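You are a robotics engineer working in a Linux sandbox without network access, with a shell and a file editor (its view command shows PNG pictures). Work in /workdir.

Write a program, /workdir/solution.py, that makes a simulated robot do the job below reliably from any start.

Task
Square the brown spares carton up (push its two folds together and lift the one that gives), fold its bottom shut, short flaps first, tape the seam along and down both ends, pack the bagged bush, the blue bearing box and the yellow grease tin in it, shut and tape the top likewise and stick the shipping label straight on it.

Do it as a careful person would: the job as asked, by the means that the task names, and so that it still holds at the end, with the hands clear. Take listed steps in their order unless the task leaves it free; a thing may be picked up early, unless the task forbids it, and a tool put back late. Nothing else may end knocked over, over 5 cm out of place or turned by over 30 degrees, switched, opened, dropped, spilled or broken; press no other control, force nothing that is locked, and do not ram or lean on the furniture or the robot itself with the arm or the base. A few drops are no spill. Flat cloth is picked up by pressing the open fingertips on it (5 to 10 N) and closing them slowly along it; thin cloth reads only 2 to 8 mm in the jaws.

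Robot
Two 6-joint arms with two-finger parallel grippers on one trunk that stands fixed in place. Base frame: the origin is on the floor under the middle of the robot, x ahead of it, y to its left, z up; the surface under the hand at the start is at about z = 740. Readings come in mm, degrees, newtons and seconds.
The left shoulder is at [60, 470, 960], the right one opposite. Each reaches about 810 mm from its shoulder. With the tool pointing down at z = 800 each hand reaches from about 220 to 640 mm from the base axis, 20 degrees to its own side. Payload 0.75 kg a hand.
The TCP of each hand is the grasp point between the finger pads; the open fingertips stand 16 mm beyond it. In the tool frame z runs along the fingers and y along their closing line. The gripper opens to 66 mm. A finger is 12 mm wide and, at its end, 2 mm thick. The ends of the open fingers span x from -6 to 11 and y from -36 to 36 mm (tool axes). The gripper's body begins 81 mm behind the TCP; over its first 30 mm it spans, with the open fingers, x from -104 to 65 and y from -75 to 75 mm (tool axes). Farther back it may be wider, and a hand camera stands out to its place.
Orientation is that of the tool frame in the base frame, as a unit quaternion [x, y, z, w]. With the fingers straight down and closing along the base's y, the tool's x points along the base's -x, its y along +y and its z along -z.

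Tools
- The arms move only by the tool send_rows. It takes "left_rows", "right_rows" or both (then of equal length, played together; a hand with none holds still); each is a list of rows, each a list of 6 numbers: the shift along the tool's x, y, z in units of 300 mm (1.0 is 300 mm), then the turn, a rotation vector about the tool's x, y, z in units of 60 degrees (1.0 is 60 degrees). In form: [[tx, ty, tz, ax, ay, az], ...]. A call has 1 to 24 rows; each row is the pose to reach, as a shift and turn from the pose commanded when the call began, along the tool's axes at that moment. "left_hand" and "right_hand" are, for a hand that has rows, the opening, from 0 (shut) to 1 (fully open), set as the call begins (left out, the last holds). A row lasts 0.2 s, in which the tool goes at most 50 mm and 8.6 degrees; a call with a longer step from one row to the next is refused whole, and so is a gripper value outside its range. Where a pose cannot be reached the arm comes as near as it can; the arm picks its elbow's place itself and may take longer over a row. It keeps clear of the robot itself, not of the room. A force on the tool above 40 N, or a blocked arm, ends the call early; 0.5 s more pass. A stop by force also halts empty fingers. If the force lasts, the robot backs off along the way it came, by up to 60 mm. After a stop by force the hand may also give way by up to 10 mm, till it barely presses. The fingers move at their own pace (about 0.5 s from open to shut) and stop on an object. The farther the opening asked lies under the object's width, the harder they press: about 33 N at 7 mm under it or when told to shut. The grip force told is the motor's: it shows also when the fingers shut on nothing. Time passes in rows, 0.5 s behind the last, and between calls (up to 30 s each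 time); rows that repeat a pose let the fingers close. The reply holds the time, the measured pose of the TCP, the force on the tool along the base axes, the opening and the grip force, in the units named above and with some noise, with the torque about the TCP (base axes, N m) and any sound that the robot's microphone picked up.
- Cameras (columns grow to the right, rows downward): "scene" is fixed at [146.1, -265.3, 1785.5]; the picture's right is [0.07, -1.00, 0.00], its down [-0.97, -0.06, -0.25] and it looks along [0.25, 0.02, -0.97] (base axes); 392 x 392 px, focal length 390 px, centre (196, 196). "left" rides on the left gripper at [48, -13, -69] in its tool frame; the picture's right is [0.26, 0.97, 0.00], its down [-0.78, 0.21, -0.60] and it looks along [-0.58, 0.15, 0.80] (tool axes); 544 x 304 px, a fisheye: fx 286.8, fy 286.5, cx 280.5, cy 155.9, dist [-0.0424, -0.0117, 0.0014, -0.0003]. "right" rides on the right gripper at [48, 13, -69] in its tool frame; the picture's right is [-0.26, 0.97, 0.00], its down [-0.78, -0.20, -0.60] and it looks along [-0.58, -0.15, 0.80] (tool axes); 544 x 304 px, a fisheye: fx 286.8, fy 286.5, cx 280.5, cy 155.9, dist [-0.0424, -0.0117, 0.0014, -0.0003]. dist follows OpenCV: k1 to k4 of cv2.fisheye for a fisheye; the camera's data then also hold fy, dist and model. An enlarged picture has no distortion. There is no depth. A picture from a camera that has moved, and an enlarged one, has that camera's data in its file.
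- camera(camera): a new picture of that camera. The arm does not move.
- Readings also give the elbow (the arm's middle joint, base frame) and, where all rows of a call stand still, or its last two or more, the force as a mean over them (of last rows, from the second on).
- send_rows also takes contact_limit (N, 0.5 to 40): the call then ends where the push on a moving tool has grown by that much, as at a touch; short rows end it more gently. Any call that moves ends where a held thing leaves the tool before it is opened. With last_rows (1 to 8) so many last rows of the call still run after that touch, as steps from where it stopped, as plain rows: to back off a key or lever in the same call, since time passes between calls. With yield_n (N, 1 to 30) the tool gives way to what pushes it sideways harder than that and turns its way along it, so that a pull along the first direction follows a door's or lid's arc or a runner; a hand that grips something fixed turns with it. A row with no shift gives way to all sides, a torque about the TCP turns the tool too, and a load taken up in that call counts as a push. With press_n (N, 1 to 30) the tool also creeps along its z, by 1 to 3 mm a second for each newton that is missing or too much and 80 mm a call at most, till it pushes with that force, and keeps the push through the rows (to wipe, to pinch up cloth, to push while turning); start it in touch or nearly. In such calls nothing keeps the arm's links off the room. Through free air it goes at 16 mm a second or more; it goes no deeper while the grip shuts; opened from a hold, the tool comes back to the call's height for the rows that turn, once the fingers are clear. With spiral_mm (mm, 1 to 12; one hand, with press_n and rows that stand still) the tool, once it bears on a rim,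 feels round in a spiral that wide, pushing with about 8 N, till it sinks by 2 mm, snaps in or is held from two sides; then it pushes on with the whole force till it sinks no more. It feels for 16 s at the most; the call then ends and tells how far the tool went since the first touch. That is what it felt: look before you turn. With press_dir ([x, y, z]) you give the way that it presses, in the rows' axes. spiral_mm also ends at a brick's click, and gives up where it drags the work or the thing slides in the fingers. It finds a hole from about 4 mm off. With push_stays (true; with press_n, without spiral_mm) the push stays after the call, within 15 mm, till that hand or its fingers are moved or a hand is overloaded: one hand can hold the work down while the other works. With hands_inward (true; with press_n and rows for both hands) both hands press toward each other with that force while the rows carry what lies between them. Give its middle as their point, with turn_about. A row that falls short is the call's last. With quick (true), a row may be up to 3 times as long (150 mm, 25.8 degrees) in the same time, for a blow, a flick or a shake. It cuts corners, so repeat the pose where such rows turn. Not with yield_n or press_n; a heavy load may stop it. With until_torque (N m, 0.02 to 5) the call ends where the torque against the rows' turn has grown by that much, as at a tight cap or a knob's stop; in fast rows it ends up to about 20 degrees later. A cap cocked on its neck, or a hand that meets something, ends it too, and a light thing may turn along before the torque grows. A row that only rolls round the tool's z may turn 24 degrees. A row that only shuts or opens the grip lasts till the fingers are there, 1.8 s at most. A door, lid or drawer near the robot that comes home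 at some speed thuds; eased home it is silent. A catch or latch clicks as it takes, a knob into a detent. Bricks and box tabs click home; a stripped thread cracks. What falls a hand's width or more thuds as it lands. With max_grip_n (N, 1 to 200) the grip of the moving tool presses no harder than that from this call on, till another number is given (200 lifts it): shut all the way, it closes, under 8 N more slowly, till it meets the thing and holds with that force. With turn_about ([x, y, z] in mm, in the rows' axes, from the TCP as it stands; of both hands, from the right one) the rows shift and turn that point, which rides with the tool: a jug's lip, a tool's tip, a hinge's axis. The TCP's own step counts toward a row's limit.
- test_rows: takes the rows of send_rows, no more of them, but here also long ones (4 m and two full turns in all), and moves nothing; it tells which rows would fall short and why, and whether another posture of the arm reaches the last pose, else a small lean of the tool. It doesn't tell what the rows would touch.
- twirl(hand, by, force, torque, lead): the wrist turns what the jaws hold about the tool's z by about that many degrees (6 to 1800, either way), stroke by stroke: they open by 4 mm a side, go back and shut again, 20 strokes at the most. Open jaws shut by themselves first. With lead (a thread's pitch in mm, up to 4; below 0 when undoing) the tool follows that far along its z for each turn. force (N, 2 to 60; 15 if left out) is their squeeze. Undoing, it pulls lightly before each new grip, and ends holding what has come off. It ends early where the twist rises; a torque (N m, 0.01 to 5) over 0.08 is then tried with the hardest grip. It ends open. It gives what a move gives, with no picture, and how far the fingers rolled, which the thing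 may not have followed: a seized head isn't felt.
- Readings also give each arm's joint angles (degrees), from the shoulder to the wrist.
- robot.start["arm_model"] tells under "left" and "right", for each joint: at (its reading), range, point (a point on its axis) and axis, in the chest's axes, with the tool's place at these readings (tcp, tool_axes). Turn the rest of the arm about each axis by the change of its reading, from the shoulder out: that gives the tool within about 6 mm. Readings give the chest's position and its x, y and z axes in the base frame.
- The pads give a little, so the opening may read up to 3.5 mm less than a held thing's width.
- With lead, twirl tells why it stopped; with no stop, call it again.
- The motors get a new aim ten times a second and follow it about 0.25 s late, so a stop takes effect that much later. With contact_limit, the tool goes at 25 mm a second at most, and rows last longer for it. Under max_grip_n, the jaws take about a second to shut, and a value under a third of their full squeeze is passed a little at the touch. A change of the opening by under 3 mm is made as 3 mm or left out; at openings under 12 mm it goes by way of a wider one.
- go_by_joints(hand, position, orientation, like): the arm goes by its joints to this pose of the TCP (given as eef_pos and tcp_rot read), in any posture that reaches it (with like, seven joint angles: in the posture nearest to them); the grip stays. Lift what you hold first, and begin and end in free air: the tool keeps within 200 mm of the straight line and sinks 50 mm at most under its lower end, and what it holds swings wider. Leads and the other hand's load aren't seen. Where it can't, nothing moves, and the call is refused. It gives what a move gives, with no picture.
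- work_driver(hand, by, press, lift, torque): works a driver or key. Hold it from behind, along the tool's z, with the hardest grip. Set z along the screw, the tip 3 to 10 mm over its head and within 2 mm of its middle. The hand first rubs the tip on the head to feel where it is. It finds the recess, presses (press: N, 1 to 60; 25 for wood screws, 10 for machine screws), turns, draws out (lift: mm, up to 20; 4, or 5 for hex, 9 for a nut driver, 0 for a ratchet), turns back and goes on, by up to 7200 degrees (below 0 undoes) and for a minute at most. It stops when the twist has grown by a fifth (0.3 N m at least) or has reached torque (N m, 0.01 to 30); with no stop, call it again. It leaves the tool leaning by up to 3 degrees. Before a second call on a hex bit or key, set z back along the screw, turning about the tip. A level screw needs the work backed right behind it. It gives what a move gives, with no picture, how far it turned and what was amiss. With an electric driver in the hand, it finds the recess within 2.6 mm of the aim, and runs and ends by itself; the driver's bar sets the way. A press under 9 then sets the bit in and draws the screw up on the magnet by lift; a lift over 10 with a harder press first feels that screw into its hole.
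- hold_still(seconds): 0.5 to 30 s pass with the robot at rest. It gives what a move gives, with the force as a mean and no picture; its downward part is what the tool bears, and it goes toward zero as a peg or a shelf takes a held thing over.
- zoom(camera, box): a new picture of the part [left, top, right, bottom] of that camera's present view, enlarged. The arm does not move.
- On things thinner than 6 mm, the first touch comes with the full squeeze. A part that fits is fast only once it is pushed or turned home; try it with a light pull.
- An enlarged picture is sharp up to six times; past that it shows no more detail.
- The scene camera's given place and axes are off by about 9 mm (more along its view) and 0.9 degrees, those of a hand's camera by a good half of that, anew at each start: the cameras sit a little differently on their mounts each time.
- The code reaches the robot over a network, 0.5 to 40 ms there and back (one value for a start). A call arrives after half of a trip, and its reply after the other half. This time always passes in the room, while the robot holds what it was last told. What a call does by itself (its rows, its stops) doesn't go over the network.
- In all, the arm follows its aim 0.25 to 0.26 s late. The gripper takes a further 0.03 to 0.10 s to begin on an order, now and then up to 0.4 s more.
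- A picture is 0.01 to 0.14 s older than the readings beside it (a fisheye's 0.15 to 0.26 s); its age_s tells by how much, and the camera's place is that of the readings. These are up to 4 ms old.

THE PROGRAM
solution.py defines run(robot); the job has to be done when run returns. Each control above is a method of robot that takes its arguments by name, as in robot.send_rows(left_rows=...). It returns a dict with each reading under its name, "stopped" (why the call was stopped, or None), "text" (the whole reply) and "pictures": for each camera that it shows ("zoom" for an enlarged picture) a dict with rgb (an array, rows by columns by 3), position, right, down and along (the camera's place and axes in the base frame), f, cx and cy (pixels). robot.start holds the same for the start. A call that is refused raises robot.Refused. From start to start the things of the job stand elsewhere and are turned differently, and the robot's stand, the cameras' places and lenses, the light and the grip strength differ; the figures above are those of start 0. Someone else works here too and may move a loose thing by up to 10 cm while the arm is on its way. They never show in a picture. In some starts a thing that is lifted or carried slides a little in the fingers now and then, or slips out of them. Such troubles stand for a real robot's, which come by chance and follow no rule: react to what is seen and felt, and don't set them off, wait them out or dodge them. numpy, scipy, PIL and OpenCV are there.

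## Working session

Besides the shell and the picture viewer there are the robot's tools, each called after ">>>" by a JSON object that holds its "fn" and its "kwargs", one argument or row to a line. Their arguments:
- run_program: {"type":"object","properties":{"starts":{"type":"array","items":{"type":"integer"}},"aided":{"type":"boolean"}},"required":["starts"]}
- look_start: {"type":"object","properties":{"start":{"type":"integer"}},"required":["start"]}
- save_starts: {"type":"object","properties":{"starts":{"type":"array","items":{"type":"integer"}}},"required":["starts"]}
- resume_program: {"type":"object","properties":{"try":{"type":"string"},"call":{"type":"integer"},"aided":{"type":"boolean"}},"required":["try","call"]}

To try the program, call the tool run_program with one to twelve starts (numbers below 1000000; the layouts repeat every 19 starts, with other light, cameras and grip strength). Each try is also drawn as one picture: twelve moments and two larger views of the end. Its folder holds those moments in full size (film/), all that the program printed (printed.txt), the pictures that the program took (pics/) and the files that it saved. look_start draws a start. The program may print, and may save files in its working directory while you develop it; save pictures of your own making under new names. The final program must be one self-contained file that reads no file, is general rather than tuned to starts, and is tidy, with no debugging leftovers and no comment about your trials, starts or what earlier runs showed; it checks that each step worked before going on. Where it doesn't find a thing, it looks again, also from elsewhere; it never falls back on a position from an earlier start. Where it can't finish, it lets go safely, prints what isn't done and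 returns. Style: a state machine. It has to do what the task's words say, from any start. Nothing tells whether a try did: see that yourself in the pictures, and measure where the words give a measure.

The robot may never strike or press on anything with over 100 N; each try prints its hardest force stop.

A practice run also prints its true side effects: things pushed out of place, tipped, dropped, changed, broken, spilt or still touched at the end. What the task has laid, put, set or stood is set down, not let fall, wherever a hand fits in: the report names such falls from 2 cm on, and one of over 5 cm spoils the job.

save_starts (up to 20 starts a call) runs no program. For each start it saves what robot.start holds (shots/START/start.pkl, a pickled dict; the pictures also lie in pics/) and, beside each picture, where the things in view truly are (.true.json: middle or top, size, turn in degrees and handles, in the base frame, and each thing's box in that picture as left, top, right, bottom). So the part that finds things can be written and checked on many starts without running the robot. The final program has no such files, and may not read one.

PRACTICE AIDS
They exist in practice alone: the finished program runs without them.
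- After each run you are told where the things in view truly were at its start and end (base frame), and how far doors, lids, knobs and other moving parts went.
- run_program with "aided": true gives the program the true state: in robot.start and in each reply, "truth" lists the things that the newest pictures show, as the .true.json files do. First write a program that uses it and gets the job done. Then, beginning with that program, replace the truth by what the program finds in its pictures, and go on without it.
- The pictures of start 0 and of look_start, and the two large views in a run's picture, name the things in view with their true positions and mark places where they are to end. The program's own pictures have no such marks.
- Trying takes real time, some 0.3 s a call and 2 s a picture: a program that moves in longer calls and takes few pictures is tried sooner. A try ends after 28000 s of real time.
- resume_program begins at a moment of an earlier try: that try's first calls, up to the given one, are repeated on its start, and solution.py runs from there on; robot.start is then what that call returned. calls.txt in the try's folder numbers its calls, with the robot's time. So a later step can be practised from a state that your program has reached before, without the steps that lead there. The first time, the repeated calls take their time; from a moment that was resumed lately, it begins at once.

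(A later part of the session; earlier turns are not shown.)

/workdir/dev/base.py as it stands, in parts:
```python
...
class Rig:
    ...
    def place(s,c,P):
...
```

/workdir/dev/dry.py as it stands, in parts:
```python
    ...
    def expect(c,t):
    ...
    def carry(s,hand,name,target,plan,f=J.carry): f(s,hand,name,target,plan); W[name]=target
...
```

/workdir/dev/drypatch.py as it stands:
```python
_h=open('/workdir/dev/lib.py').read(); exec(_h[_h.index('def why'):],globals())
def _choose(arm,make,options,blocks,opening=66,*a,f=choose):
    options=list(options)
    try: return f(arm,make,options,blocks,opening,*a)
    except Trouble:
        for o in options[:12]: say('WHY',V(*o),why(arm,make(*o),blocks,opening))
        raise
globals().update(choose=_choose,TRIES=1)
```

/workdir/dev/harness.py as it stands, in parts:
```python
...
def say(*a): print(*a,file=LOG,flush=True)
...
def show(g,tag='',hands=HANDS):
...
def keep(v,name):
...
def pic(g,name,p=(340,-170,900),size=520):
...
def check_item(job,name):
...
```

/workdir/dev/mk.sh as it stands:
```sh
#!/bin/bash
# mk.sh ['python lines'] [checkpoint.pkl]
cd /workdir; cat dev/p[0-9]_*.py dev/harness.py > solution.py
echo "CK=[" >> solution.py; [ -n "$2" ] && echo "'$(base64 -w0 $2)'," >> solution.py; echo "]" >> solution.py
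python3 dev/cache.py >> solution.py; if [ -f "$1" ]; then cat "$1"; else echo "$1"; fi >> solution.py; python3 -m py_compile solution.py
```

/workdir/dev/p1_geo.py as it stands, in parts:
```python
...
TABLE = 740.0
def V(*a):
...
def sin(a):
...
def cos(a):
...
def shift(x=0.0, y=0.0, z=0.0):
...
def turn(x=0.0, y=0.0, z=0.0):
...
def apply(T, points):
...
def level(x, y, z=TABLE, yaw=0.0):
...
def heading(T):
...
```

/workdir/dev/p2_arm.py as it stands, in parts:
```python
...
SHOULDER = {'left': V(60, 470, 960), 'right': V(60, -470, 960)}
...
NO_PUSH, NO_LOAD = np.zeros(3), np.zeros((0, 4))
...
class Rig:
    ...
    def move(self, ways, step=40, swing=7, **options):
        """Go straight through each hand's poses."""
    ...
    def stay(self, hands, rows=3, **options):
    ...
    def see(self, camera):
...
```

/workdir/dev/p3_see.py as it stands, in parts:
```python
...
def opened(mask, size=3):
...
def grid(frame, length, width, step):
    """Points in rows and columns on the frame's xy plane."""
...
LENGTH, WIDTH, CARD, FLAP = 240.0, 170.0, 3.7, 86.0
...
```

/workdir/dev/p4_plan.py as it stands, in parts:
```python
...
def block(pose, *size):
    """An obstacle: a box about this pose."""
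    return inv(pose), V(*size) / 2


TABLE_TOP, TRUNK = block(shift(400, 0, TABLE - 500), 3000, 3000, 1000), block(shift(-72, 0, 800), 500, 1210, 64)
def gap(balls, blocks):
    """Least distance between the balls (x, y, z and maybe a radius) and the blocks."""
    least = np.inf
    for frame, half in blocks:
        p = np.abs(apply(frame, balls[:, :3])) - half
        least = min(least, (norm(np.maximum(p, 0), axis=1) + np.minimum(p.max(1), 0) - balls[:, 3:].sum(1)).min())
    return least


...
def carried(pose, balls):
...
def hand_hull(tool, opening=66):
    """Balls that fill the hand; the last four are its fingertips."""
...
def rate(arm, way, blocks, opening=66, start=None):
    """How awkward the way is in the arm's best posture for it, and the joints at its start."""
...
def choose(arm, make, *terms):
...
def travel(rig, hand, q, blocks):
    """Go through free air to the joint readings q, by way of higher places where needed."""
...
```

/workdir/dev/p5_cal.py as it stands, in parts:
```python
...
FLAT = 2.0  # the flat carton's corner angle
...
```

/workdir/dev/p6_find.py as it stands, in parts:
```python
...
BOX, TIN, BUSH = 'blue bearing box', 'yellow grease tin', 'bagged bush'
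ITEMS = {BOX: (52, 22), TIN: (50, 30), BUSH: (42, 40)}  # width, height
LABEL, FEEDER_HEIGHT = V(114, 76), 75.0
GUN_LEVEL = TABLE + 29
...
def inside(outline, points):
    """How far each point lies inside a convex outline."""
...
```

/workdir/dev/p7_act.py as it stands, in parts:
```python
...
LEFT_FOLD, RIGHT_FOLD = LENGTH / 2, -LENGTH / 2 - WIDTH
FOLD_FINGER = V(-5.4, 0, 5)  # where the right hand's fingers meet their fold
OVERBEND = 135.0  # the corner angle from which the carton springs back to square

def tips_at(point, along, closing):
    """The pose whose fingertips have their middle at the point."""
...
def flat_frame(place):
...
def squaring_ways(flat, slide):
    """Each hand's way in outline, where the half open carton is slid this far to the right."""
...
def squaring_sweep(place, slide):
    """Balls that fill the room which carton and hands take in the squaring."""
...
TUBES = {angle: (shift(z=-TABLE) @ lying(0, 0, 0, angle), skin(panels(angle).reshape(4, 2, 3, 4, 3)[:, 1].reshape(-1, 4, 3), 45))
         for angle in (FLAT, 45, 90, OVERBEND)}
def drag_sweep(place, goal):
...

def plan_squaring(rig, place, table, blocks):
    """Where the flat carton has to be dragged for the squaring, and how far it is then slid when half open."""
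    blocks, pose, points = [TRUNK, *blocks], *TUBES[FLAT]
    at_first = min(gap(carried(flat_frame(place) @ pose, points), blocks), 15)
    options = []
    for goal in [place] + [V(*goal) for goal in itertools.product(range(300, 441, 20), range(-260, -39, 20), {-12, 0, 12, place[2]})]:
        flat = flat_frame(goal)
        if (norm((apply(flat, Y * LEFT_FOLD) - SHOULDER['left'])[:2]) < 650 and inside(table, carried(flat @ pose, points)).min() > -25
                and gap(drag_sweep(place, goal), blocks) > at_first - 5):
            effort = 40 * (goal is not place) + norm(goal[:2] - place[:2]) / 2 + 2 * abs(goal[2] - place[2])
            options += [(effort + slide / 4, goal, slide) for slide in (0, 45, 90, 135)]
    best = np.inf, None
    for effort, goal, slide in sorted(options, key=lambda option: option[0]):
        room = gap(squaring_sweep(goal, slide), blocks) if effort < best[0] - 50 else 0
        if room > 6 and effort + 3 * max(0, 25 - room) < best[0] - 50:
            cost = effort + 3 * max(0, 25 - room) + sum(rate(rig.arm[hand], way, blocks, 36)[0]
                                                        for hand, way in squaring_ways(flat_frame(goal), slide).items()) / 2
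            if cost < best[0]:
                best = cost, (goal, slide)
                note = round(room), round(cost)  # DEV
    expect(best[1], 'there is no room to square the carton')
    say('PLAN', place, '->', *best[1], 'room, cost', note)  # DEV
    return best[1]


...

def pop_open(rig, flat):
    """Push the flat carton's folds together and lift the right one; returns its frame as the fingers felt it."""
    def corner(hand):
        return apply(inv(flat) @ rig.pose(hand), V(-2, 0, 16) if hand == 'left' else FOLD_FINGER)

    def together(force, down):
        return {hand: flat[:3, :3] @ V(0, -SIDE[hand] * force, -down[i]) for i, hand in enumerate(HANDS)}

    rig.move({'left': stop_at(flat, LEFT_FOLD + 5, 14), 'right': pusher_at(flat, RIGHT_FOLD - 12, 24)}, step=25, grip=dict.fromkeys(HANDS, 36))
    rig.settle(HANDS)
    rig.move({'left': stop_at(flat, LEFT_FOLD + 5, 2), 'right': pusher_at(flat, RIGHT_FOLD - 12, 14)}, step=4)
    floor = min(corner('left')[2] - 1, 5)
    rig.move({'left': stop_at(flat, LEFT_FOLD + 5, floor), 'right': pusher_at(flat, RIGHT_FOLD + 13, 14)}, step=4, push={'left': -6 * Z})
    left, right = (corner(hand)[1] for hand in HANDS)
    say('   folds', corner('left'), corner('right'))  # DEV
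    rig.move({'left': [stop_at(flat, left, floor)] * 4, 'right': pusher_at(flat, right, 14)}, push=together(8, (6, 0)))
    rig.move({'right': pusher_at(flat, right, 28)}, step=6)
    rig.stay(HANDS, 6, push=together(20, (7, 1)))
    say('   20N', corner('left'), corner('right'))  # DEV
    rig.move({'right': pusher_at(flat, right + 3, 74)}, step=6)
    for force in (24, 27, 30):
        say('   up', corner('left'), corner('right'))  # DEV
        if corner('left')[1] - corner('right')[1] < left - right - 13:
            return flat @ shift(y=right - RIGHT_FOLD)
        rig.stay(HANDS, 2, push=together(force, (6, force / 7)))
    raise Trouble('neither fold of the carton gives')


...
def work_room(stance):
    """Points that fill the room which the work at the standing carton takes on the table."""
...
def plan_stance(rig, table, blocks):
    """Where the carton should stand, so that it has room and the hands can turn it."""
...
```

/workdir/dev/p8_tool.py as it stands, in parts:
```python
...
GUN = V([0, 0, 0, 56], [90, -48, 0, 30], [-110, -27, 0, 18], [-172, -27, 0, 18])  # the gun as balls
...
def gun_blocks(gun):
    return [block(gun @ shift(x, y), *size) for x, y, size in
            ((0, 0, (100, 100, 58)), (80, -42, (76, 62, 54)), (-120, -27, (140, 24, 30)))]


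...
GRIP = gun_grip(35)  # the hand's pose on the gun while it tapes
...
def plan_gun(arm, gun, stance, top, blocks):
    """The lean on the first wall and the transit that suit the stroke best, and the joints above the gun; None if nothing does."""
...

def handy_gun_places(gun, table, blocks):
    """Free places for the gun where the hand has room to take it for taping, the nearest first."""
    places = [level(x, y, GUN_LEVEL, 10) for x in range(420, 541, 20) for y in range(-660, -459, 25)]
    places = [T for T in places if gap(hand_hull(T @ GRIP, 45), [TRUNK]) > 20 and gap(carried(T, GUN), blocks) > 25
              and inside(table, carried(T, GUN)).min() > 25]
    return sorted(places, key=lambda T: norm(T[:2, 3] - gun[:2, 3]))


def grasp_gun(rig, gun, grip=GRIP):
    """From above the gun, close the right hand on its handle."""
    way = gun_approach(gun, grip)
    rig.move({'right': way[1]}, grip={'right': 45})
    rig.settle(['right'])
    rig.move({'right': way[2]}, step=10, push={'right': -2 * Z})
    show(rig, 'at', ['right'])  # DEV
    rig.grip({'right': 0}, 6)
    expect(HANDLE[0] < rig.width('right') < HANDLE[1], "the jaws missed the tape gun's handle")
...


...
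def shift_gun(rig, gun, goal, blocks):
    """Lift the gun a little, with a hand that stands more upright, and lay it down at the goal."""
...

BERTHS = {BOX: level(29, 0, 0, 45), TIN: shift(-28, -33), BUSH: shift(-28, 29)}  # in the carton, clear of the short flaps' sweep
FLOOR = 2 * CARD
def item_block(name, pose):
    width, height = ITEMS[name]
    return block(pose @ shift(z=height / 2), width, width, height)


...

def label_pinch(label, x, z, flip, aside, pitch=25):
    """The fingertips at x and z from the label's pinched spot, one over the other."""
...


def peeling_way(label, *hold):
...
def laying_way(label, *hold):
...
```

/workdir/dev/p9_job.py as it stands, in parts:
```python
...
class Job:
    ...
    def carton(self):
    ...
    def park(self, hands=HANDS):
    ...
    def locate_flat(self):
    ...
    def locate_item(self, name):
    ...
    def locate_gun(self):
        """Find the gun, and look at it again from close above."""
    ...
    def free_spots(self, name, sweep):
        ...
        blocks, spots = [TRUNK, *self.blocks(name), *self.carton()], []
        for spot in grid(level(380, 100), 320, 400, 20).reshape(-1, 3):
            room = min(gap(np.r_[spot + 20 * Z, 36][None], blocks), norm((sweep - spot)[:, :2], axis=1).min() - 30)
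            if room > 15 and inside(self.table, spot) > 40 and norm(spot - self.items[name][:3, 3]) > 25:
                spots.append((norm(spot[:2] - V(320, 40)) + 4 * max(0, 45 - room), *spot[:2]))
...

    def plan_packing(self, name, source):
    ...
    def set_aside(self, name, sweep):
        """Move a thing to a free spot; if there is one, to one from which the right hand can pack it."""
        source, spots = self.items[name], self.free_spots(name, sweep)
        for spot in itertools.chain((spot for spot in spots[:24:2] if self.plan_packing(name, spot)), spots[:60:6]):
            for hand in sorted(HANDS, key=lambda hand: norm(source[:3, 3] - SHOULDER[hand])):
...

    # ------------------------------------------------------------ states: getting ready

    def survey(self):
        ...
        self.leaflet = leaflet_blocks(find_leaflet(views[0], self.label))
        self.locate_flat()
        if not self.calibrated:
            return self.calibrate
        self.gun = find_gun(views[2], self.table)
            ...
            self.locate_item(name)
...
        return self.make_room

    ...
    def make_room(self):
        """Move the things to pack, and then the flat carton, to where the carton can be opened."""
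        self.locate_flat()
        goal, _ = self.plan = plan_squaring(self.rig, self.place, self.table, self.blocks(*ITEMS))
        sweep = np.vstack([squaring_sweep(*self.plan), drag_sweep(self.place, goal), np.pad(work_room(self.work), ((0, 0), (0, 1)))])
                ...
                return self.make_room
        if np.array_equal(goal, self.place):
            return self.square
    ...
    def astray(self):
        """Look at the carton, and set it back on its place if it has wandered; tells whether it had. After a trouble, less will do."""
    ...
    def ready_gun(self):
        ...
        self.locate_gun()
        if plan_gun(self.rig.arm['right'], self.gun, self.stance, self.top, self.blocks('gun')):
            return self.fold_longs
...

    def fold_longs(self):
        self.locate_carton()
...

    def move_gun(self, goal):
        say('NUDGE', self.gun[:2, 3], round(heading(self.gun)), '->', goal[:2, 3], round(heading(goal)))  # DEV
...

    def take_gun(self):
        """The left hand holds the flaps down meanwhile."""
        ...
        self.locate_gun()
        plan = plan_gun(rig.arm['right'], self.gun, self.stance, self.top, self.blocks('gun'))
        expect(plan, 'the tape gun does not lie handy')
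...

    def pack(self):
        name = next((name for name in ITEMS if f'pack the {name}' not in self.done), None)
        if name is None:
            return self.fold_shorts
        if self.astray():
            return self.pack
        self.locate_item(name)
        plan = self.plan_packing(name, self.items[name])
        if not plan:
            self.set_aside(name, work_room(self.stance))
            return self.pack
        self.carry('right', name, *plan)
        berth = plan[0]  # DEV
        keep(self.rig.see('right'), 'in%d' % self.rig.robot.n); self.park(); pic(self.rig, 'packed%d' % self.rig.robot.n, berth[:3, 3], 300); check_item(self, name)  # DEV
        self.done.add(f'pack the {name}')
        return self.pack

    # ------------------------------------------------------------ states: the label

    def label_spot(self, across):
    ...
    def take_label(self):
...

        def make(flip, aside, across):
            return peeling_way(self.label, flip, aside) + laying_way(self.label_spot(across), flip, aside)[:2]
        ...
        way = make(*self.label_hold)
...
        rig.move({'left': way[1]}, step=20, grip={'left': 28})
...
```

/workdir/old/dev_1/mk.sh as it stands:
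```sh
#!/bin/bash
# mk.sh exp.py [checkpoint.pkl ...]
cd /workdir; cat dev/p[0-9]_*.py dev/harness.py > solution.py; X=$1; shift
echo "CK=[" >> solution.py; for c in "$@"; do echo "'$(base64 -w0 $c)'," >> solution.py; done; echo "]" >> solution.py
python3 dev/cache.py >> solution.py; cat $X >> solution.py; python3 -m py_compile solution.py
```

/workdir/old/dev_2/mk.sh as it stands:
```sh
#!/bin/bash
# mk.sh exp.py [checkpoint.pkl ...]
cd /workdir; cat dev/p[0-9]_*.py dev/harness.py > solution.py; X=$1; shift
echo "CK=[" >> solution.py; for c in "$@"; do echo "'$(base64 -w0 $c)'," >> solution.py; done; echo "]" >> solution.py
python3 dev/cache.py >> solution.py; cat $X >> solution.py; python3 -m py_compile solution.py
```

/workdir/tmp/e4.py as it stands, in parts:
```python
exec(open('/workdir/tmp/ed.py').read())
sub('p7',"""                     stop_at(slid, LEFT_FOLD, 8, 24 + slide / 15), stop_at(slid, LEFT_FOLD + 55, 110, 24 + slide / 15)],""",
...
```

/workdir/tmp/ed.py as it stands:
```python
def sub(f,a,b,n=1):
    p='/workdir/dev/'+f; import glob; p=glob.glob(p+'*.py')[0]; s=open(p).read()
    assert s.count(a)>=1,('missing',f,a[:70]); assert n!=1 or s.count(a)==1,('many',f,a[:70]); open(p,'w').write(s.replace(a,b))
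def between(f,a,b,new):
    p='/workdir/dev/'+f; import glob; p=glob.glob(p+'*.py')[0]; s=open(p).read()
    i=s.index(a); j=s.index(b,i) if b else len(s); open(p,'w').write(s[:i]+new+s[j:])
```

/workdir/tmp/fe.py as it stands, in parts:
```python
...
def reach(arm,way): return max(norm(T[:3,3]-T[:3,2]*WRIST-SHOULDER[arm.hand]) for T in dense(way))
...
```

```bash
cd /workdir; cat > tmp/e5.py <<'E'
exec(open('/workdir/tmp/ed.py').read())
between('p7','def plan_squaring','def pop_open','''def plan_squaring(rig, place, table, blocks, loose):
    """Where the flat carton has to be dragged for the squaring, and how far it is then slid when half open.

    The loose things (each with a price and its blocks) can be moved out of the way."""
    blocks, pose, points = [TRUNK, *blocks], *TUBES[FLAT]
    at_first = min(gap(carried(flat_frame(place) @ pose, points), blocks), 15)
    options = []
    for goal in [place] + [V(*goal) for goal in itertools.product(range(300, 441, 15), range(-265, -39, 15), {0, 10, place[2]})]:
        flat = flat_frame(goal)
        if (norm((apply(flat, Y * LEFT_FOLD) - SHOULDER['left'])[:2]) < 655 and inside(table, carried(flat @ pose, points)).min() > -25
                and gap(drag_sweep(place, goal), blocks) > at_first - 5):
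            effort = 40 * (goal is not place) + norm(goal[:2] - place[:2]) / 3 + 15 * (abs(goal[2] - place[2]) > 3) + abs(goal[2] - place[2])
            options += [(effort + slide / 4, goal, slide) for slide in (0, 45, 90, 135)]
    best = np.inf, None
    for cost, goal, slide in sorted(options, key=lambda option: option[0]):
        if cost > best[0] - 28:
            break
        sweep = squaring_sweep(goal, slide)
        room = gap(sweep, blocks)
        cost += 3 * max(0, 25 - room) + sum(price for price, parts in loose if gap(sweep, parts) < ELBOW_ROOM)
        if room > 6 and cost < best[0] - 28:
            cost += sum(rate(rig.arm[hand], way, blocks, 36)[0] for hand, way in squaring_ways(flat_frame(goal), slide).items()) / 2
            if cost < best[0]:
                best = cost, (goal, slide)
                note = round(room), round(cost)  # DEV
    expect(best[1], 'there is no room to square the carton')
    say('PLAN', place, '->', *best[1], 'room, cost', note)  # DEV
    return best[1]


def drag_flat(rig, place, goal, blocks):
    """Press the right fingertips on the flat carton and draw it to the goal; to turn it, the left ones help."""
    start, end = flat_frame(place), flat_frame(place + (goal - place) * 1.08)
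    options = {'right': [(0, -WIDTH / 2, lean, 0) for lean in (0, 20)]}
    if abs(goal[2] - place[2]) > 3:
        options = {'left': itertools.product((0, -70), (75, 25), (30, 42, 54), (-65,)), 'right': [(0, -190, lean, 0) for lean in (0, 20)]}

    def make(x, y, lean, toward, flip):
        tips = shift(x, y) @ turn(z=toward) @ tips_at(Z * (12 + 5 * sin(lean)), V(sin(lean), 0, -cos(lean)), flip * Y)
        return [shift(z=z) @ frame @ tips for frame, z in ((start, 80), (start, 15), (start, 0), (end, 0), (end, 20), (end, 80))]

    ways = {}
    for hand in options:
        option, q = choose(rig.arm[hand], make, [(*option, flip) for option in options[hand] for flip in (1, -1)], blocks)
        ways[hand] = make(*option)
        travel(rig, hand, q, blocks)
    rig.move({hand: way[1] for hand, way in ways.items()}, grip=dict.fromkeys(ways, 66))
    rig.move({hand: way[2] for hand, way in ways.items()}, step=6)
    rig.stay(ways, push=dict.fromkeys(ways, -8 * Z))
    rig.move({hand: [way[3]] * 3 for hand, way in ways.items()}, step=8, swing=2)
    show(rig, 'dragged', ways)  # DEV
    rig.move({hand: way[4] for hand, way in ways.items()}, step=8, push=dict.fromkeys(ways, NO_PUSH))
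    rig.move({hand: way[5] for hand, way in ways.items()})


''')
sub('p7',"OVERBEND = 135.0","ELBOW_ROOM = 14.0  # the least gap between a loose thing and the work\nOVERBEND = 135.0")
sub('p8',"range(-660, -459, 25)]","range(-740, -459, 20)]")
between('p8','def handy_gun_places','def grasp_gun','''def handy_gun_places(gun, table, blocks, sweep):
    """Places for the gun, clear of the blocks and the sweep, where the hand has room to take it for taping; the nearest first."""
    places = [level(x, y, GUN_LEVEL, 10) for x in range(420, 541, 20) for y in range(-740, -559, 20)]
    places = [T for T in places if gap(hand_hull(T @ GRIP, 45), [TRUNK]) > 15 and gap(carried(T, GUN), blocks) > 20
              and inside(table, carried(T, GUN)).min() > 25 and gap(sweep, gun_blocks(T)) > ELBOW_ROOM + 15]
    return sorted(places, key=lambda T: norm(T[:2, 3] - gun[:2, 3]))


''')
between('p9',"        goal, _ = self.plan = plan_squaring","        if np.array_equal(goal",'''        loose = [(50, gun_blocks(self.gun))] + [(12, [item_block(*item)]) for item in self.items.items()]
        goal, _ = self.plan = plan_squaring(self.rig, self.place, self.table, self.blocks('gun', *ITEMS), loose)
        sweep = np.vstack([squaring_sweep(*self.plan), drag_sweep(self.place, goal), np.pad(work_room(self.work), ((0, 0), (0, 1)))])
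        if gap(squaring_sweep(*self.plan), gun_blocks(self.gun)) < ELBOW_ROOM or not self.plan_taping(self.gun, self.work):
            self.locate_gun()
            self.set_gun_handy(self.work, sweep)
            return self.make_room
        for name, pose in self.items.items():
            if gap(sweep, [item_block(name, pose)]) < ELBOW_ROOM:
                self.locate_item(name)
                self.set_aside(name, sweep[sweep[:, 2] < TABLE + 70, :3])
                return self.make_room
''')
between('p9',"        if plan_gun(self.rig.arm['right'], self.gun, self.stance","    def fold_longs",'''        if self.plan_taping(self.gun, self.stance):
            return self.fold_longs
        self.set_gun_handy(self.stance, work_room(self.stance))
        return self.ready_gun

''')
between('p9',"    def move_gun","    def take_gun","")
sub('p9',"    # ------------------------------------------------------------ states: getting ready",'''    def plan_taping(self, gun, stance):
        return plan_gun(self.rig.arm['right'], gun, stance, self.top, self.blocks('gun', *ITEMS))

    def move_gun(self, goal):
        say('NUDGE', self.gun[:2, 3], round(heading(self.gun)), '->', goal[:2, 3], round(heading(goal)))  # DEV
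        self.gun_home = self.gun if self.gun_home is None else self.gun_home
        shift_gun(self.rig, self.gun, goal, self.blocks('gun') + self.carton())
        self.gun = goal

    def set_gun_handy(self, stance, sweep):
        places = handy_gun_places(self.gun, self.table, self.blocks('gun') + self.carton(), sweep)
        goal = next((T for T in places[:6] if self.plan_taping(T, stance)), None)
        expect(goal is not None, 'there is no way to lead the tape gun over the carton')
        self.move_gun(goal)

    # ------------------------------------------------------------ states: getting ready''')
sub('p9',"plan = plan_gun(rig.arm['right'], self.gun, self.stance, self.top, self.blocks('gun'))","plan = self.plan_taping(self.gun, self.stance)")
sub('p9',"Move the things to pack, and then the flat carton, to where the carton can be opened.","Move the gun, the things to pack and the flat carton until there is room to open the carton.")
sub('p9',"""        self.work = plan_stance(self.rig, self.table, self.blocks(*ITEMS))
""","")
sub('p9',"""        self.locate_flat()
        loose =""","""        self.locate_flat()
        self.work = plan_stance(self.rig, self.table, self.blocks(*ITEMS))
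        loose =""")
sub('p9',"for spot in grid(level(380, 100), 320, 400, 20)","for spot in grid(level(380, 100), 320, 400, 16)")
sub('p9',"spots[:24:2]","spots[:60:3]"); sub('p9',"spots[:60:6]","spots[:90:9]")
sub('p9',"inside(self.table, spot) > 40","inside(self.table, spot) > 36")
E
python3 tmp/e5.py; dev/mk.sh; time timeout 550 python3 dev/dry.py 1,2,10,12,14,15,17,0
```

```text
---- 1
STANCE plan [ 365. -215.] 31 44
PLAN [ 407. -162.  -21.] -> [ 345. -220.    0.] 45 room, cost (19, 166)
WHY [  0.  75.  30. -65.   1.] room -24(b6@3/11) jolt 14@6 marg 4(q2@3) q5 39 q3 38 | room -24(b6@3/11) jolt 172@6 marg 0(q4@6) q5 39 q3 38
WHY [  0.  75.  30. -65.  -1.] room -6(b6@4/11) jolt 345@6 marg -1(q6@10) q5 37 q3 42 | room -6(b6@4/11) jolt 352@6 marg -3(q4@10) q5 37 q3 42
WHY [  0.  75.  42. -65.   1.] room -37(b6@3/11) jolt 31@6 marg 10(q2@3) q5 16 q3 57 | room -37(b6@3/11) jolt 156@6 marg 10(q2@3) q5 16 q3 57
WHY [  0.  75.  42. -65.  -1.] room -37(b6@3/11) jolt 153@6 marg 0(q4@10) q5 15 q3 59 | room -37(b6@3/11) jolt 153@6 marg 2(q6@10) q5 15 q3 59
WHY [  0.  75.  54. -65.   1.] room -43(b6@2/11) jolt 109@6 marg 11(q2@3) q5 3 q3 66 | room -43(b6@2/11) jolt 78@6 marg 11(q2@3) q5 3 q3 66
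WHY [  0.  75.  54. -65.  -1.] room -53(b6@3/11) jolt 118@6 marg 10(q2@3) q5 3 q3 67 | room -53(b6@3/11) jolt 118@6 marg 10(q2@3) q5 3 q3 67
WHY [  0.  25.  30. -65.   1.] reach@0
WHY [  0.  25.  30. -65.  -1.] reach@0
WHY [  0.  25.  42. -65.   1.] room 10(b6@3/10) jolt 25@5 marg 2(q2@6) q5 27 q3 41 | room 10(b6@3/10) jolt 162@5 marg 2(q2@6) q5 27 q3 41
WHY [  0.  25.  42. -65.  -1.] room -37(b6@3/10) jolt 333@5 marg 3(q2@6) q5 25 q3 44 | room -37(b6@3/10) jolt 161@5 marg 3(q2@6) q5 25 q3 44
WHY [  0.  25.  54. -65.   1.] room 0(b6@3/10) jolt 81@5 marg 6(q2@3) q5 7 q3 56 | room 0(b6@3/10) jolt 81@5 marg 6(q2@3) q5 7 q3 56
WHY [  0.  25.  54. -65.  -1.] room -44(b6@3/10) jolt 65@5 marg 6(q2@3) q5 6 q3 57 | room -44(b6@3/10) jolt 65@5 marg 6(q2@3) q5 6 q3 57
TROUBLE make_room the left arm finds no clear way to do it | expect:113 < expect:37 < choose:658 < _choose:4 < drag_flat:1151 < drag:38 < make_room:1938
END t 11 calls 25 ['square the carton', 'shut and tape its bottom', 'pack the blue bearing box', 'pack the yellow grease tin', 'pack the bagged bush', 'shut and tape its top', 'stick the label on'] {'
---- 2
STANCE plan [ 350. -205.] 27 31
PLAN [ 354. -200.   -9.] -> [ 330. -220.    0.] 45 room, cost (15, 145)
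NUDGE [ 389.9 -624.7] -7 -> [ 420. -640.] 10
STANCE plan [ 350. -205.] 27 31
PLAN [ 354. -200.   -9.] -> [ 330. -235.    0.] 45 room, cost (18, 142)
STANCE plan [ 350. -205.] 27 31
PLAN [ 332.  -237.     0.5] -> [ 332.  -237.     0.5] 45 room, cost (18, 63)
ASIDE yellow grease tin left [414. 170.] [268.  12.]
NUDGE [ 420. -640.] 10 -> [ 389.9 -624.7] -7
CHOSE left Job.take_label.make [ -1.   0. -42.] 68 [ 76.  36.  93. 100. -61.  33.]
END t 764 calls 468 [] {}
---- 10
STANCE plan [ 400. -180.] 32 88
PLAN [ 470. -245.    0.] -> [ 405. -205.    0.] 0 room, cost (25, 110)
ASIDE bagged bush left [431.  41.] [332.  60.]
STANCE plan [ 400. -180.] 32 88
PLAN [ 470. -245.    0.] -> [ 405. -205.    0.] 0 room, cost (25, 98)
STANCE plan [ 400. -180.] 32 88
PLAN [ 407.  -207.     0.5] -> [ 405.  -205.     0.5] 0 room, cost (26, 74)
STANCE plan [ 400. -180.] 32 88
PLAN [ 407. -207.    1.] -> [ 405. -205.    1.] 0 room, cost (27, 74)
STANCE plan [ 400. -180.] 32 88
PLAN [ 407.  -207.     1.5] -> [ 407.  -207.     1.5] 0 room, cost (27, 33)
ASIDE blue bearing box left [551. 107.] [332. 172.]
ASIDE blue bearing box left [332. 172.] [332. 204.]
ASIDE blue bearing box left [332. 204.] [332. 172.]
ASIDE blue bearing box left [332. 172.] [332. 204.]
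ASIDE blue bearing box left [332. 204.] [332. 172.]
ASIDE blue bearing box left [332. 172.] [332. 204.]
ASIDE blue bearing box left [332. 204.] [332. 172.]
ASIDE blue bearing box left [332. 172.] [332. 204.]
ASIDE blue bearing box left [332. 204.] [332. 172.]
ASIDE blue bearing box left [332. 172.] [332. 204.]
ASIDE blue bearing box left [332. 204.] [332. 172.]
ASIDE blue bearing box left [332. 172.] [332. 204.]
ASIDE blue bearing box left [332. 204.] [332. 172.]
ASIDE blue bearing box left [332. 172.] [332. 204.]
ASIDE blue bearing box left [332. 204.] [332. 172.]
ASIDE blue bearing box left [332. 172.] [332. 204.]
END t 744 calls 530 ['pack the blue bearing box', 'pack the yellow grease tin', 'pack the bagged bush', 'shut and tape its top', 'stick the label on'] {}
---- 12
STANCE plan [ 325. -215.] 21 110
PLAN [ 278. -240.    1.] -> [ 330. -235.    1.] 45 room, cost (10, 215)
NUDGE [ 368.4 -603.9] 31 -> [ 420. -680.] 10
STANCE plan [ 325. -215.] 21 110
PLAN [ 278. -240.    1.] -> [ 330. -235.    1.] 45 room, cost (10, 165)
STANCE plan [ 325. -215.] 21 110
PLAN [ 332.  -237.     1.5] -> [ 332.  -237.     1.5] 45 room, cost (10, 106)
ASIDE blue bearing box left [240. 118.] [252. 140.]
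ASIDE yellow grease tin left [332. 224.] [284. 140.]
NUDGE [ 420. -680.] 10 -> [ 368.4 -603.9] 31
WHY [ 1.  0. 42.] room -20(b1@2/22) jolt 89@20 marg 14(q2@2) q5 2 q3 63 | room -20(b1@2/22) jolt 350@17 marg -3(q6@17) q5 2 q3 63
WHY [  1.   0. -42.] room -20(b1@2/22) jolt 25@18 marg 14(q2@2) q5 10 q3 63 | room -20(b1@2/22) jolt 351@17 marg -5(q6@21) q5 10 q3 63
WHY [  1. -12.  42.] room -25(b1@2/23) jolt 48@18 marg 20(q2@2) q5 3 q3 68 | room -25(b1@2/23) jolt 346@21 marg -3(q6@18) q5 3 q3 68
WHY [  1. -12. -42.] room -25(b1@2/23) jolt 85@19 marg 20(q2@2) q5 5 q3 67 | room -25(b1@2/23) jolt 353@17 marg -4(q6@18) q5 5 q3 67
WHY [  1. -24.  42.] room -25(b1@2/23) jolt 29@17 marg 22(q2@22) q5 6 q3 62 | room -25(b1@2/23) jolt 156@17 marg 11(q6@15) q5 6 q3 62
WHY [  1. -24. -42.] room -25(b1@2/23) jolt 47@18 marg 23(q2@22) q5 1 q3 63 | room -25(b1@2/23) jolt 150@17 marg 6(q6@17) q5 1 q3 63
WHY [  1. -36.  42.] room -19(b1@2/23) jolt 88@16 marg 13(q4@16) q5 5 q3 49 | room -19(b1@2/23) jolt 98@16 marg 15(q6@13) q5 5 q3 49
WHY [  1. -36. -42.] room -19(b1@2/23) jolt 62@16 marg 18(q2@22) q5 4 q3 54 | room -19(b1@2/23) jolt 124@16 marg 14(q6@13) q5 4 q3 54
WHY [  1. -48.  42.] room -8(b1@2/23) jolt 112@14 marg 4(q2@22) q5 7 q3 19 | room -8(b1@2/23) jolt 74@14 marg 4(q2@22) q5 7 q3 19
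WHY [  1. -48. -42.] room -8(b1@2/23) jolt 99@15 marg 10(q2@22) q5 7 q3 36 | room -8(b1@2/23) jolt 86@15 marg 10(q2@22) q5 7 q3 36
WHY [-1.  0. 42.] room -21(b1@3/23) jolt 349@18 marg -2(q6@18) q5 2 q3 65 | room -21(b1@3/23) jolt 118@21 marg 5(q4@20) q5 2 q3 65
WHY [ -1.   0. -42.] room -21(b1@3/23) jolt 351@18 marg -4(q6@18) q5 9 q3 65 | room -21(b1@3/23) jolt 26@19 marg 9(q5@12) q5 9 q3 65
TROUBLE take_label the left arm finds no clear way to do it | expect:113 < expect:37 < choose:658 < _choose:4 < take_label:2118
END t 726 calls 442 ['stick the label on'] {'take_label': 1}
---- 14
STANCE plan [ 355. -185.] 29 23
PLAN [ 402. -238.   -9.] -> [ 345. -235.    0.] 45 room, cost (32, 127)
ASIDE blue bearing box right [340.  -8.] [300.  60.]
STANCE plan [ 355. -185.] 29 23
PLAN [ 402. -238.   -9.] -> [ 345. -235.    0.] 45 room, cost (32, 127)
STANCE plan [ 355. -185.] 29 23
PLAN [ 347.  -237.     0.5] -> [ 347.  -237.     0.5] 45 room, cost (33, 44)
ASIDE yellow grease tin left [468. 214.] [300.  60.]
CHOSE left Job.take_label.make [ -1.   0. -42.] 50 [ 62.  34.  98.  83. -44.  35.]
END t 744 calls 457 [] {}
---- 15
STANCE plan [ 375. -165.] 32 36
PLAN [320. -45.   0.] -> [320. -45.   0.] 45 room, cost (9, 104)
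NUDGE [ 384.7 -449.6] 10 -> [ 440. -560.] 10
STANCE plan [ 355. -185.] 29 20
PLAN [320. -45.   0.] -> [345. -85.   0.] 45 room, cost (30, 97)
STANCE plan [ 355. -185.] 29 20
PLAN [347.  -87.    0.5] -> [347.  -87.    0.5] 45 room, cost (31, 41)
ASIDE blue bearing box left [373. 262.] [284.  44.]
ASIDE bagged bush left [311. 337.] [300.  60.]
NUDGE [ 440. -560.] 10 -> [ 384.7 -449.6] 10
CHOSE left Job.take_label.make [  1.   0. -42.] 57 [ 70.  18. 129. -92.  58.  53.]
END t 787 calls 484 [] {}
---- 17
STANCE plan [ 370. -185.] 30 29
PLAN [ 406. -205.    9.] -> [ 375. -205.    9.] 0 room, cost (25, 95)
ASIDE bagged bush right [307. -25.] [284.  60.]
STANCE plan [ 370. -185.] 30 29
PLAN [ 406. -205.    9.] -> [ 375. -205.    9.] 0 room, cost (25, 83)
STANCE plan [ 370. -185.] 30 29
PLAN [ 377.  -207.     9.5] -> [ 377.  -207.     9.5] 0 room, cost (24, 35)
ASIDE blue bearing box left [303. 199.] [268. 156.]
CHOSE left Job.take_label.make [  1. -24.  42.] 246 [ 61.  42.  82. -97.  31.  24.]
END t 747 calls 456 [] {}
---- 0
STANCE plan [ 355. -185.] 29 20
PLAN [ 386. -213.   11.] -> [ 386. -213.   11.] 45 room, cost (7, 93)
ASIDE blue bearing box left [350. 136.] [380.  92.]
ASIDE yellow grease tin left [474. 160.] [348. 124.]
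CHOSE left Job.take_label.make [  1. -24.  42.] 226 [ 68.  41.  84. -84.  52.  26.]
END t 734 calls 443 [] {}
real	1m42.637s
user	3m18.853s
sys	0m0.545s
```

```bash
cd /workdir; cat > tmp/e6.py <<'E'
exec(open('/workdir/tmp/ed.py').read())
sub('p4','"""An obstacle: a box about this pose."""','"""An obstacle about this pose: a box by its three sizes, or a drum by its width and height."""')
sub('p4',"        p = np.abs(apply(frame, balls[:, :3])) - half\n","""        p = np.abs(apply(frame, balls[:, :3]))
        p = (p if len(half) == 3 else np.c_[norm(p[:, :2], axis=1), p[:, 2]]) - half
""")
sub('p8',"(0, 0, (100, 100, 58))","(0, 0, (108, 58))")
sub('p8',"block(pose @ shift(z=height / 2), width, width, height)","block(pose @ shift(z=height / 2), *[width] * (1 + (name == BOX)), height)")
sub('p8',"{BOX: level(29, 0, 0, 45), TIN: shift(-28, -33), BUSH: shift(-28, 29)}","{BOX: level(31, 0, 0, 45), TIN: shift(-32, -34), BUSH: shift(-32, 30)}")
sub('p6',"ITEMS = {BOX: (52, 22), TIN: (50, 30), BUSH: (42, 40)}","ITEMS = {BUSH: (42, 40), BOX: (52, 22), TIN: (50, 30)}")
between('p9',"    def pack(self)","    # ------------------------------------------------------------ states: the label",'''    def pack(self):
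        """Pack the next thing that the right hand reaches, or else bring one within its reach."""
        left = [name for name in ITEMS if f'pack the {name}' not in self.done]
        if not left:
            return self.fold_shorts
        if self.astray():
            return self.pack
        name = next((name for name in left if self.plan_packing(name, self.items[name])), left[0])
        self.locate_item(name)
        plan = self.plan_packing(name, self.items[name])
        if not plan:
            self.set_aside(name, work_room(self.stance))
            return self.pack
        self.carry('right', name, *plan)
        keep(self.rig.see('right'), 'in%d' % self.rig.robot.n); self.park(); pic(self.rig, 'packed%d' % self.rig.robot.n, plan[0][:3, 3], 300); check_item(self, name)  # DEV
        self.done.add(f'pack the {name}')
        return self.pack

''')
sub('p8',"def label_pinch(label, x, z, flip, aside, pitch=25):","def label_pinch(label, x, z, flip, aside, pitch):")
between('p9',"        def make(flip, aside, across)","        travel(rig, 'left', q, blocks + self.feeder)",'''        def make(flip, aside, pitch, across):
            return peeling_way(self.label, flip, aside, pitch) + laying_way(self.label_spot(across), flip, aside)[:2]

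        options = itertools.product((1, -1), (0, -12, -24, -36), (25, 37, 49), (42, -42))
        (flip, aside, pitch, across), q = choose(arm, make, options, blocks, 28, lambda flip, aside, pitch, across: pitch - 25 - 2 * aside)
        way, self.label_hold = make(flip, aside, pitch, across), (flip, aside, across)
''')
E
python3 tmp/e6.py; sed -i 's/options\[:12\]/options[:24]/' dev/drypatch.py; dev/mk.sh; time timeout 550 python3 dev/dry.py 1,10,12,17,0,11,16 | grep -v "^PLAN\|^STANCE" | sed 's/ | room.*//'
```

```text
---- 1
WHY [  0.  75.  30. -65.   1.] room -24(b6@3/11) jolt 14@6 marg 4(q2@3) q5 39 q3 38
WHY [  0.  75.  30. -65.  -1.] room -6(b6@4/11) jolt 345@6 marg -1(q6@10) q5 37 q3 42
WHY [  0.  75.  42. -65.   1.] room -37(b6@3/11) jolt 31@6 marg 10(q2@3) q5 16 q3 57
WHY [  0.  75.  42. -65.  -1.] room -37(b6@3/11) jolt 153@6 marg 0(q4@10) q5 15 q3 59
WHY [  0.  75.  54. -65.   1.] room -43(b6@2/11) jolt 109@6 marg 11(q2@3) q5 3 q3 66
WHY [  0.  75.  54. -65.  -1.] room -53(b6@3/11) jolt 118@6 marg 10(q2@3) q5 3 q3 67
WHY [  0.  25.  30. -65.   1.] reach@0
WHY [  0.  25.  30. -65.  -1.] reach@0
WHY [  0.  25.  42. -65.   1.] room 10(b6@3/10) jolt 25@5 marg 2(q2@6) q5 27 q3 41
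WHY [  0.  25.  42. -65.  -1.] room -37(b6@3/10) jolt 333@5 marg 3(q2@6) q5 25 q3 44
WHY [  0.  25.  54. -65.   1.] room 0(b6@3/10) jolt 81@5 marg 6(q2@3) q5 7 q3 56
WHY [  0.  25.  54. -65.  -1.] room -44(b6@3/10) jolt 65@5 marg 6(q2@3) q5 6 q3 57
WHY [-70.  75.  30. -65.   1.] room -5(b6@3/11) jolt 18@5 marg 14(q2@7) q5 30 q3 58
WHY [-70.  75.  30. -65.  -1.] room -7(b6@3/11) jolt 343@6 marg -5(q6@6) q5 29 q3 61
WHY [-70.  75.  42. -65.   1.] room -19(b6@3/11) jolt 49@5 marg 18(q2@7) q5 9 q3 74
WHY [-70.  75.  42. -65.  -1.] room -20(b6@3/11) jolt 145@6 marg -4(q6@6) q5 8 q3 76
WHY [-70.  75.  54. -65.   1.] room -29(b6@3/11) jolt 140@6 marg -4(q6@6) q5 9 q3 83
WHY [-70.  75.  54. -65.  -1.] room -30(b6@3/11) jolt 143@6 marg -4(q4@6) q5 9 q3 84
WHY [-70.  25.  30. -65.   1.] room 8(b1@7/11) jolt 15@6 marg -3(q2@7) q5 38 q3 22
WHY [-70.  25.  30. -65.  -1.] room 3(b1@7/11) jolt 346@5 marg -2(q6@6) q5 37 q3 30
WHY [-70.  25.  42. -65.   1.] room -7(b1@7/11) jolt 30@5 marg 8(q2@7) q5 17 q3 53
WHY [-70.  25.  42. -65.  -1.] room -13(b1@7/11) jolt 155@5 marg -0(q4@6) q5 15 q3 55
WHY [-70.  25.  54. -65.   1.] room -19(b1@7/11) jolt 105@5 marg 10(q2@7) q5 3 q3 66
WHY [-70.  25.  54. -65.  -1.] room -21(b1@7/11) jolt 116@5 marg 10(q2@7) q5 4 q3 67
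TROUBLE make_room the left arm finds no clear way to do it | expect:113 < expect:37 < choose:659 < _choose:4 < drag_flat:1152 < drag:38 < make_room:1939
END t 11 calls 25 ['square the carton', 'shut and tape its bottom', 'pack the bagged bush', 'pack the blue bearing box', 'pack the yellow grease tin', 'shut and tape its top', 'stick the label on'] {'
---- 10
ASIDE bagged bush left [431.  41.] [332.  60.]
ASIDE blue bearing box left [551. 107.] [332.  60.]
ASIDE yellow grease tin left [454. 125.] [332.  60.]
CHOSE left Job.take_label.make [ -1. -36.  49. -42.] 155 [ 50.  42.  66. -17.  32. 115.]
END t 794 calls 499 [] {}
---- 12
NUDGE [ 368.4 -603.9] 31 -> [ 420. -680.] 10
ASIDE blue bearing box left [240. 118.] [268. 124.]
ASIDE yellow grease tin left [332. 224.] [268.  12.]
NUDGE [ 420. -680.] 10 -> [ 368.4 -603.9] 31
CHOSE left Job.take_label.make [  1.   0.  49. -42.] 129 [ 79.  40.  70. -42.  78.  17.]
END t 785 calls 486 [] {}
---- 17
ASIDE bagged bush right [307. -25.] [284.  60.]
ASIDE blue bearing box left [303. 199.] [316.  60.]
CHOSE left Job.take_label.make [ -1. -36.  49.  42.] 177 [ 54.  41.  68. -19.  32. 118.]
END t 747 calls 456 [] {}
---- 0
ASIDE blue bearing box left [350. 136.] [300.  60.]
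ASIDE yellow grease tin left [474. 160.] [300.  60.]
CHOSE left Job.take_label.make [ -1. -36.  49.  42.] 224 [ 61.  34.  80. -41.  39. 156.]
END t 733 calls 443 [] {}
---- 11
ASIDE bagged bush left [462.  65.] [316.  44.]
ASIDE yellow grease tin left [328. 162.] [316.  44.]
CHOSE left Job.take_label.make [ -1. -36.  49.  42.] 182 [ 55.  45.  61. -34.  45. 146.]
END t 760 calls 458 [] {}
---- 16
ASIDE bagged bush right [390. -87.] [300.  60.]
ASIDE yellow grease tin right [299. -51.] [268. 156.]
CHOSE left Job.take_label.make [ -1. -36.  49. -42.] 146 [50. 44. 63. -6. 32. 99.]
END t 878 calls 602 [] {}
real	2m28.361s
user	3m37.453s
sys	0m0.392s
```

```bash
cd /workdir && ls && wc -l dev/p*_*.py && cat dev/mk.sh && ls runs | tail -5
```

```text
__pycache__
dev
old
pics
runs
shots
solution.py
start0
tmp
    94 dev/p1_geo.py
   260 dev/p2_arm.py
   209 dev/p3_see.py
   172 dev/p4_plan.py
   127 dev/p5_cal.py
   176 dev/p6_find.py
   407 dev/p7_act.py
   284 dev/p8_tool.py
   498 dev/p9_job.py
  2227 total
#!/bin/bash
# mk.sh ['python lines'] [checkpoint.pkl]
cd /workdir; cat dev/p[0-9]_*.py dev/harness.py > solution.py
echo "CK=[" >> solution.py; [ -n "$2" ] && echo "'$(base64 -w0 $2)'," >> solution.py; echo "]" >> solution.py
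python3 dev/cache.py >> solution.py; if [ -f "$1" ]; then cat "$1"; else echo "$1"; fi >> solution.py; python3 -m py_compile solution.py
054_start14
054_start2
054_start8
055_start13
055_start14
```

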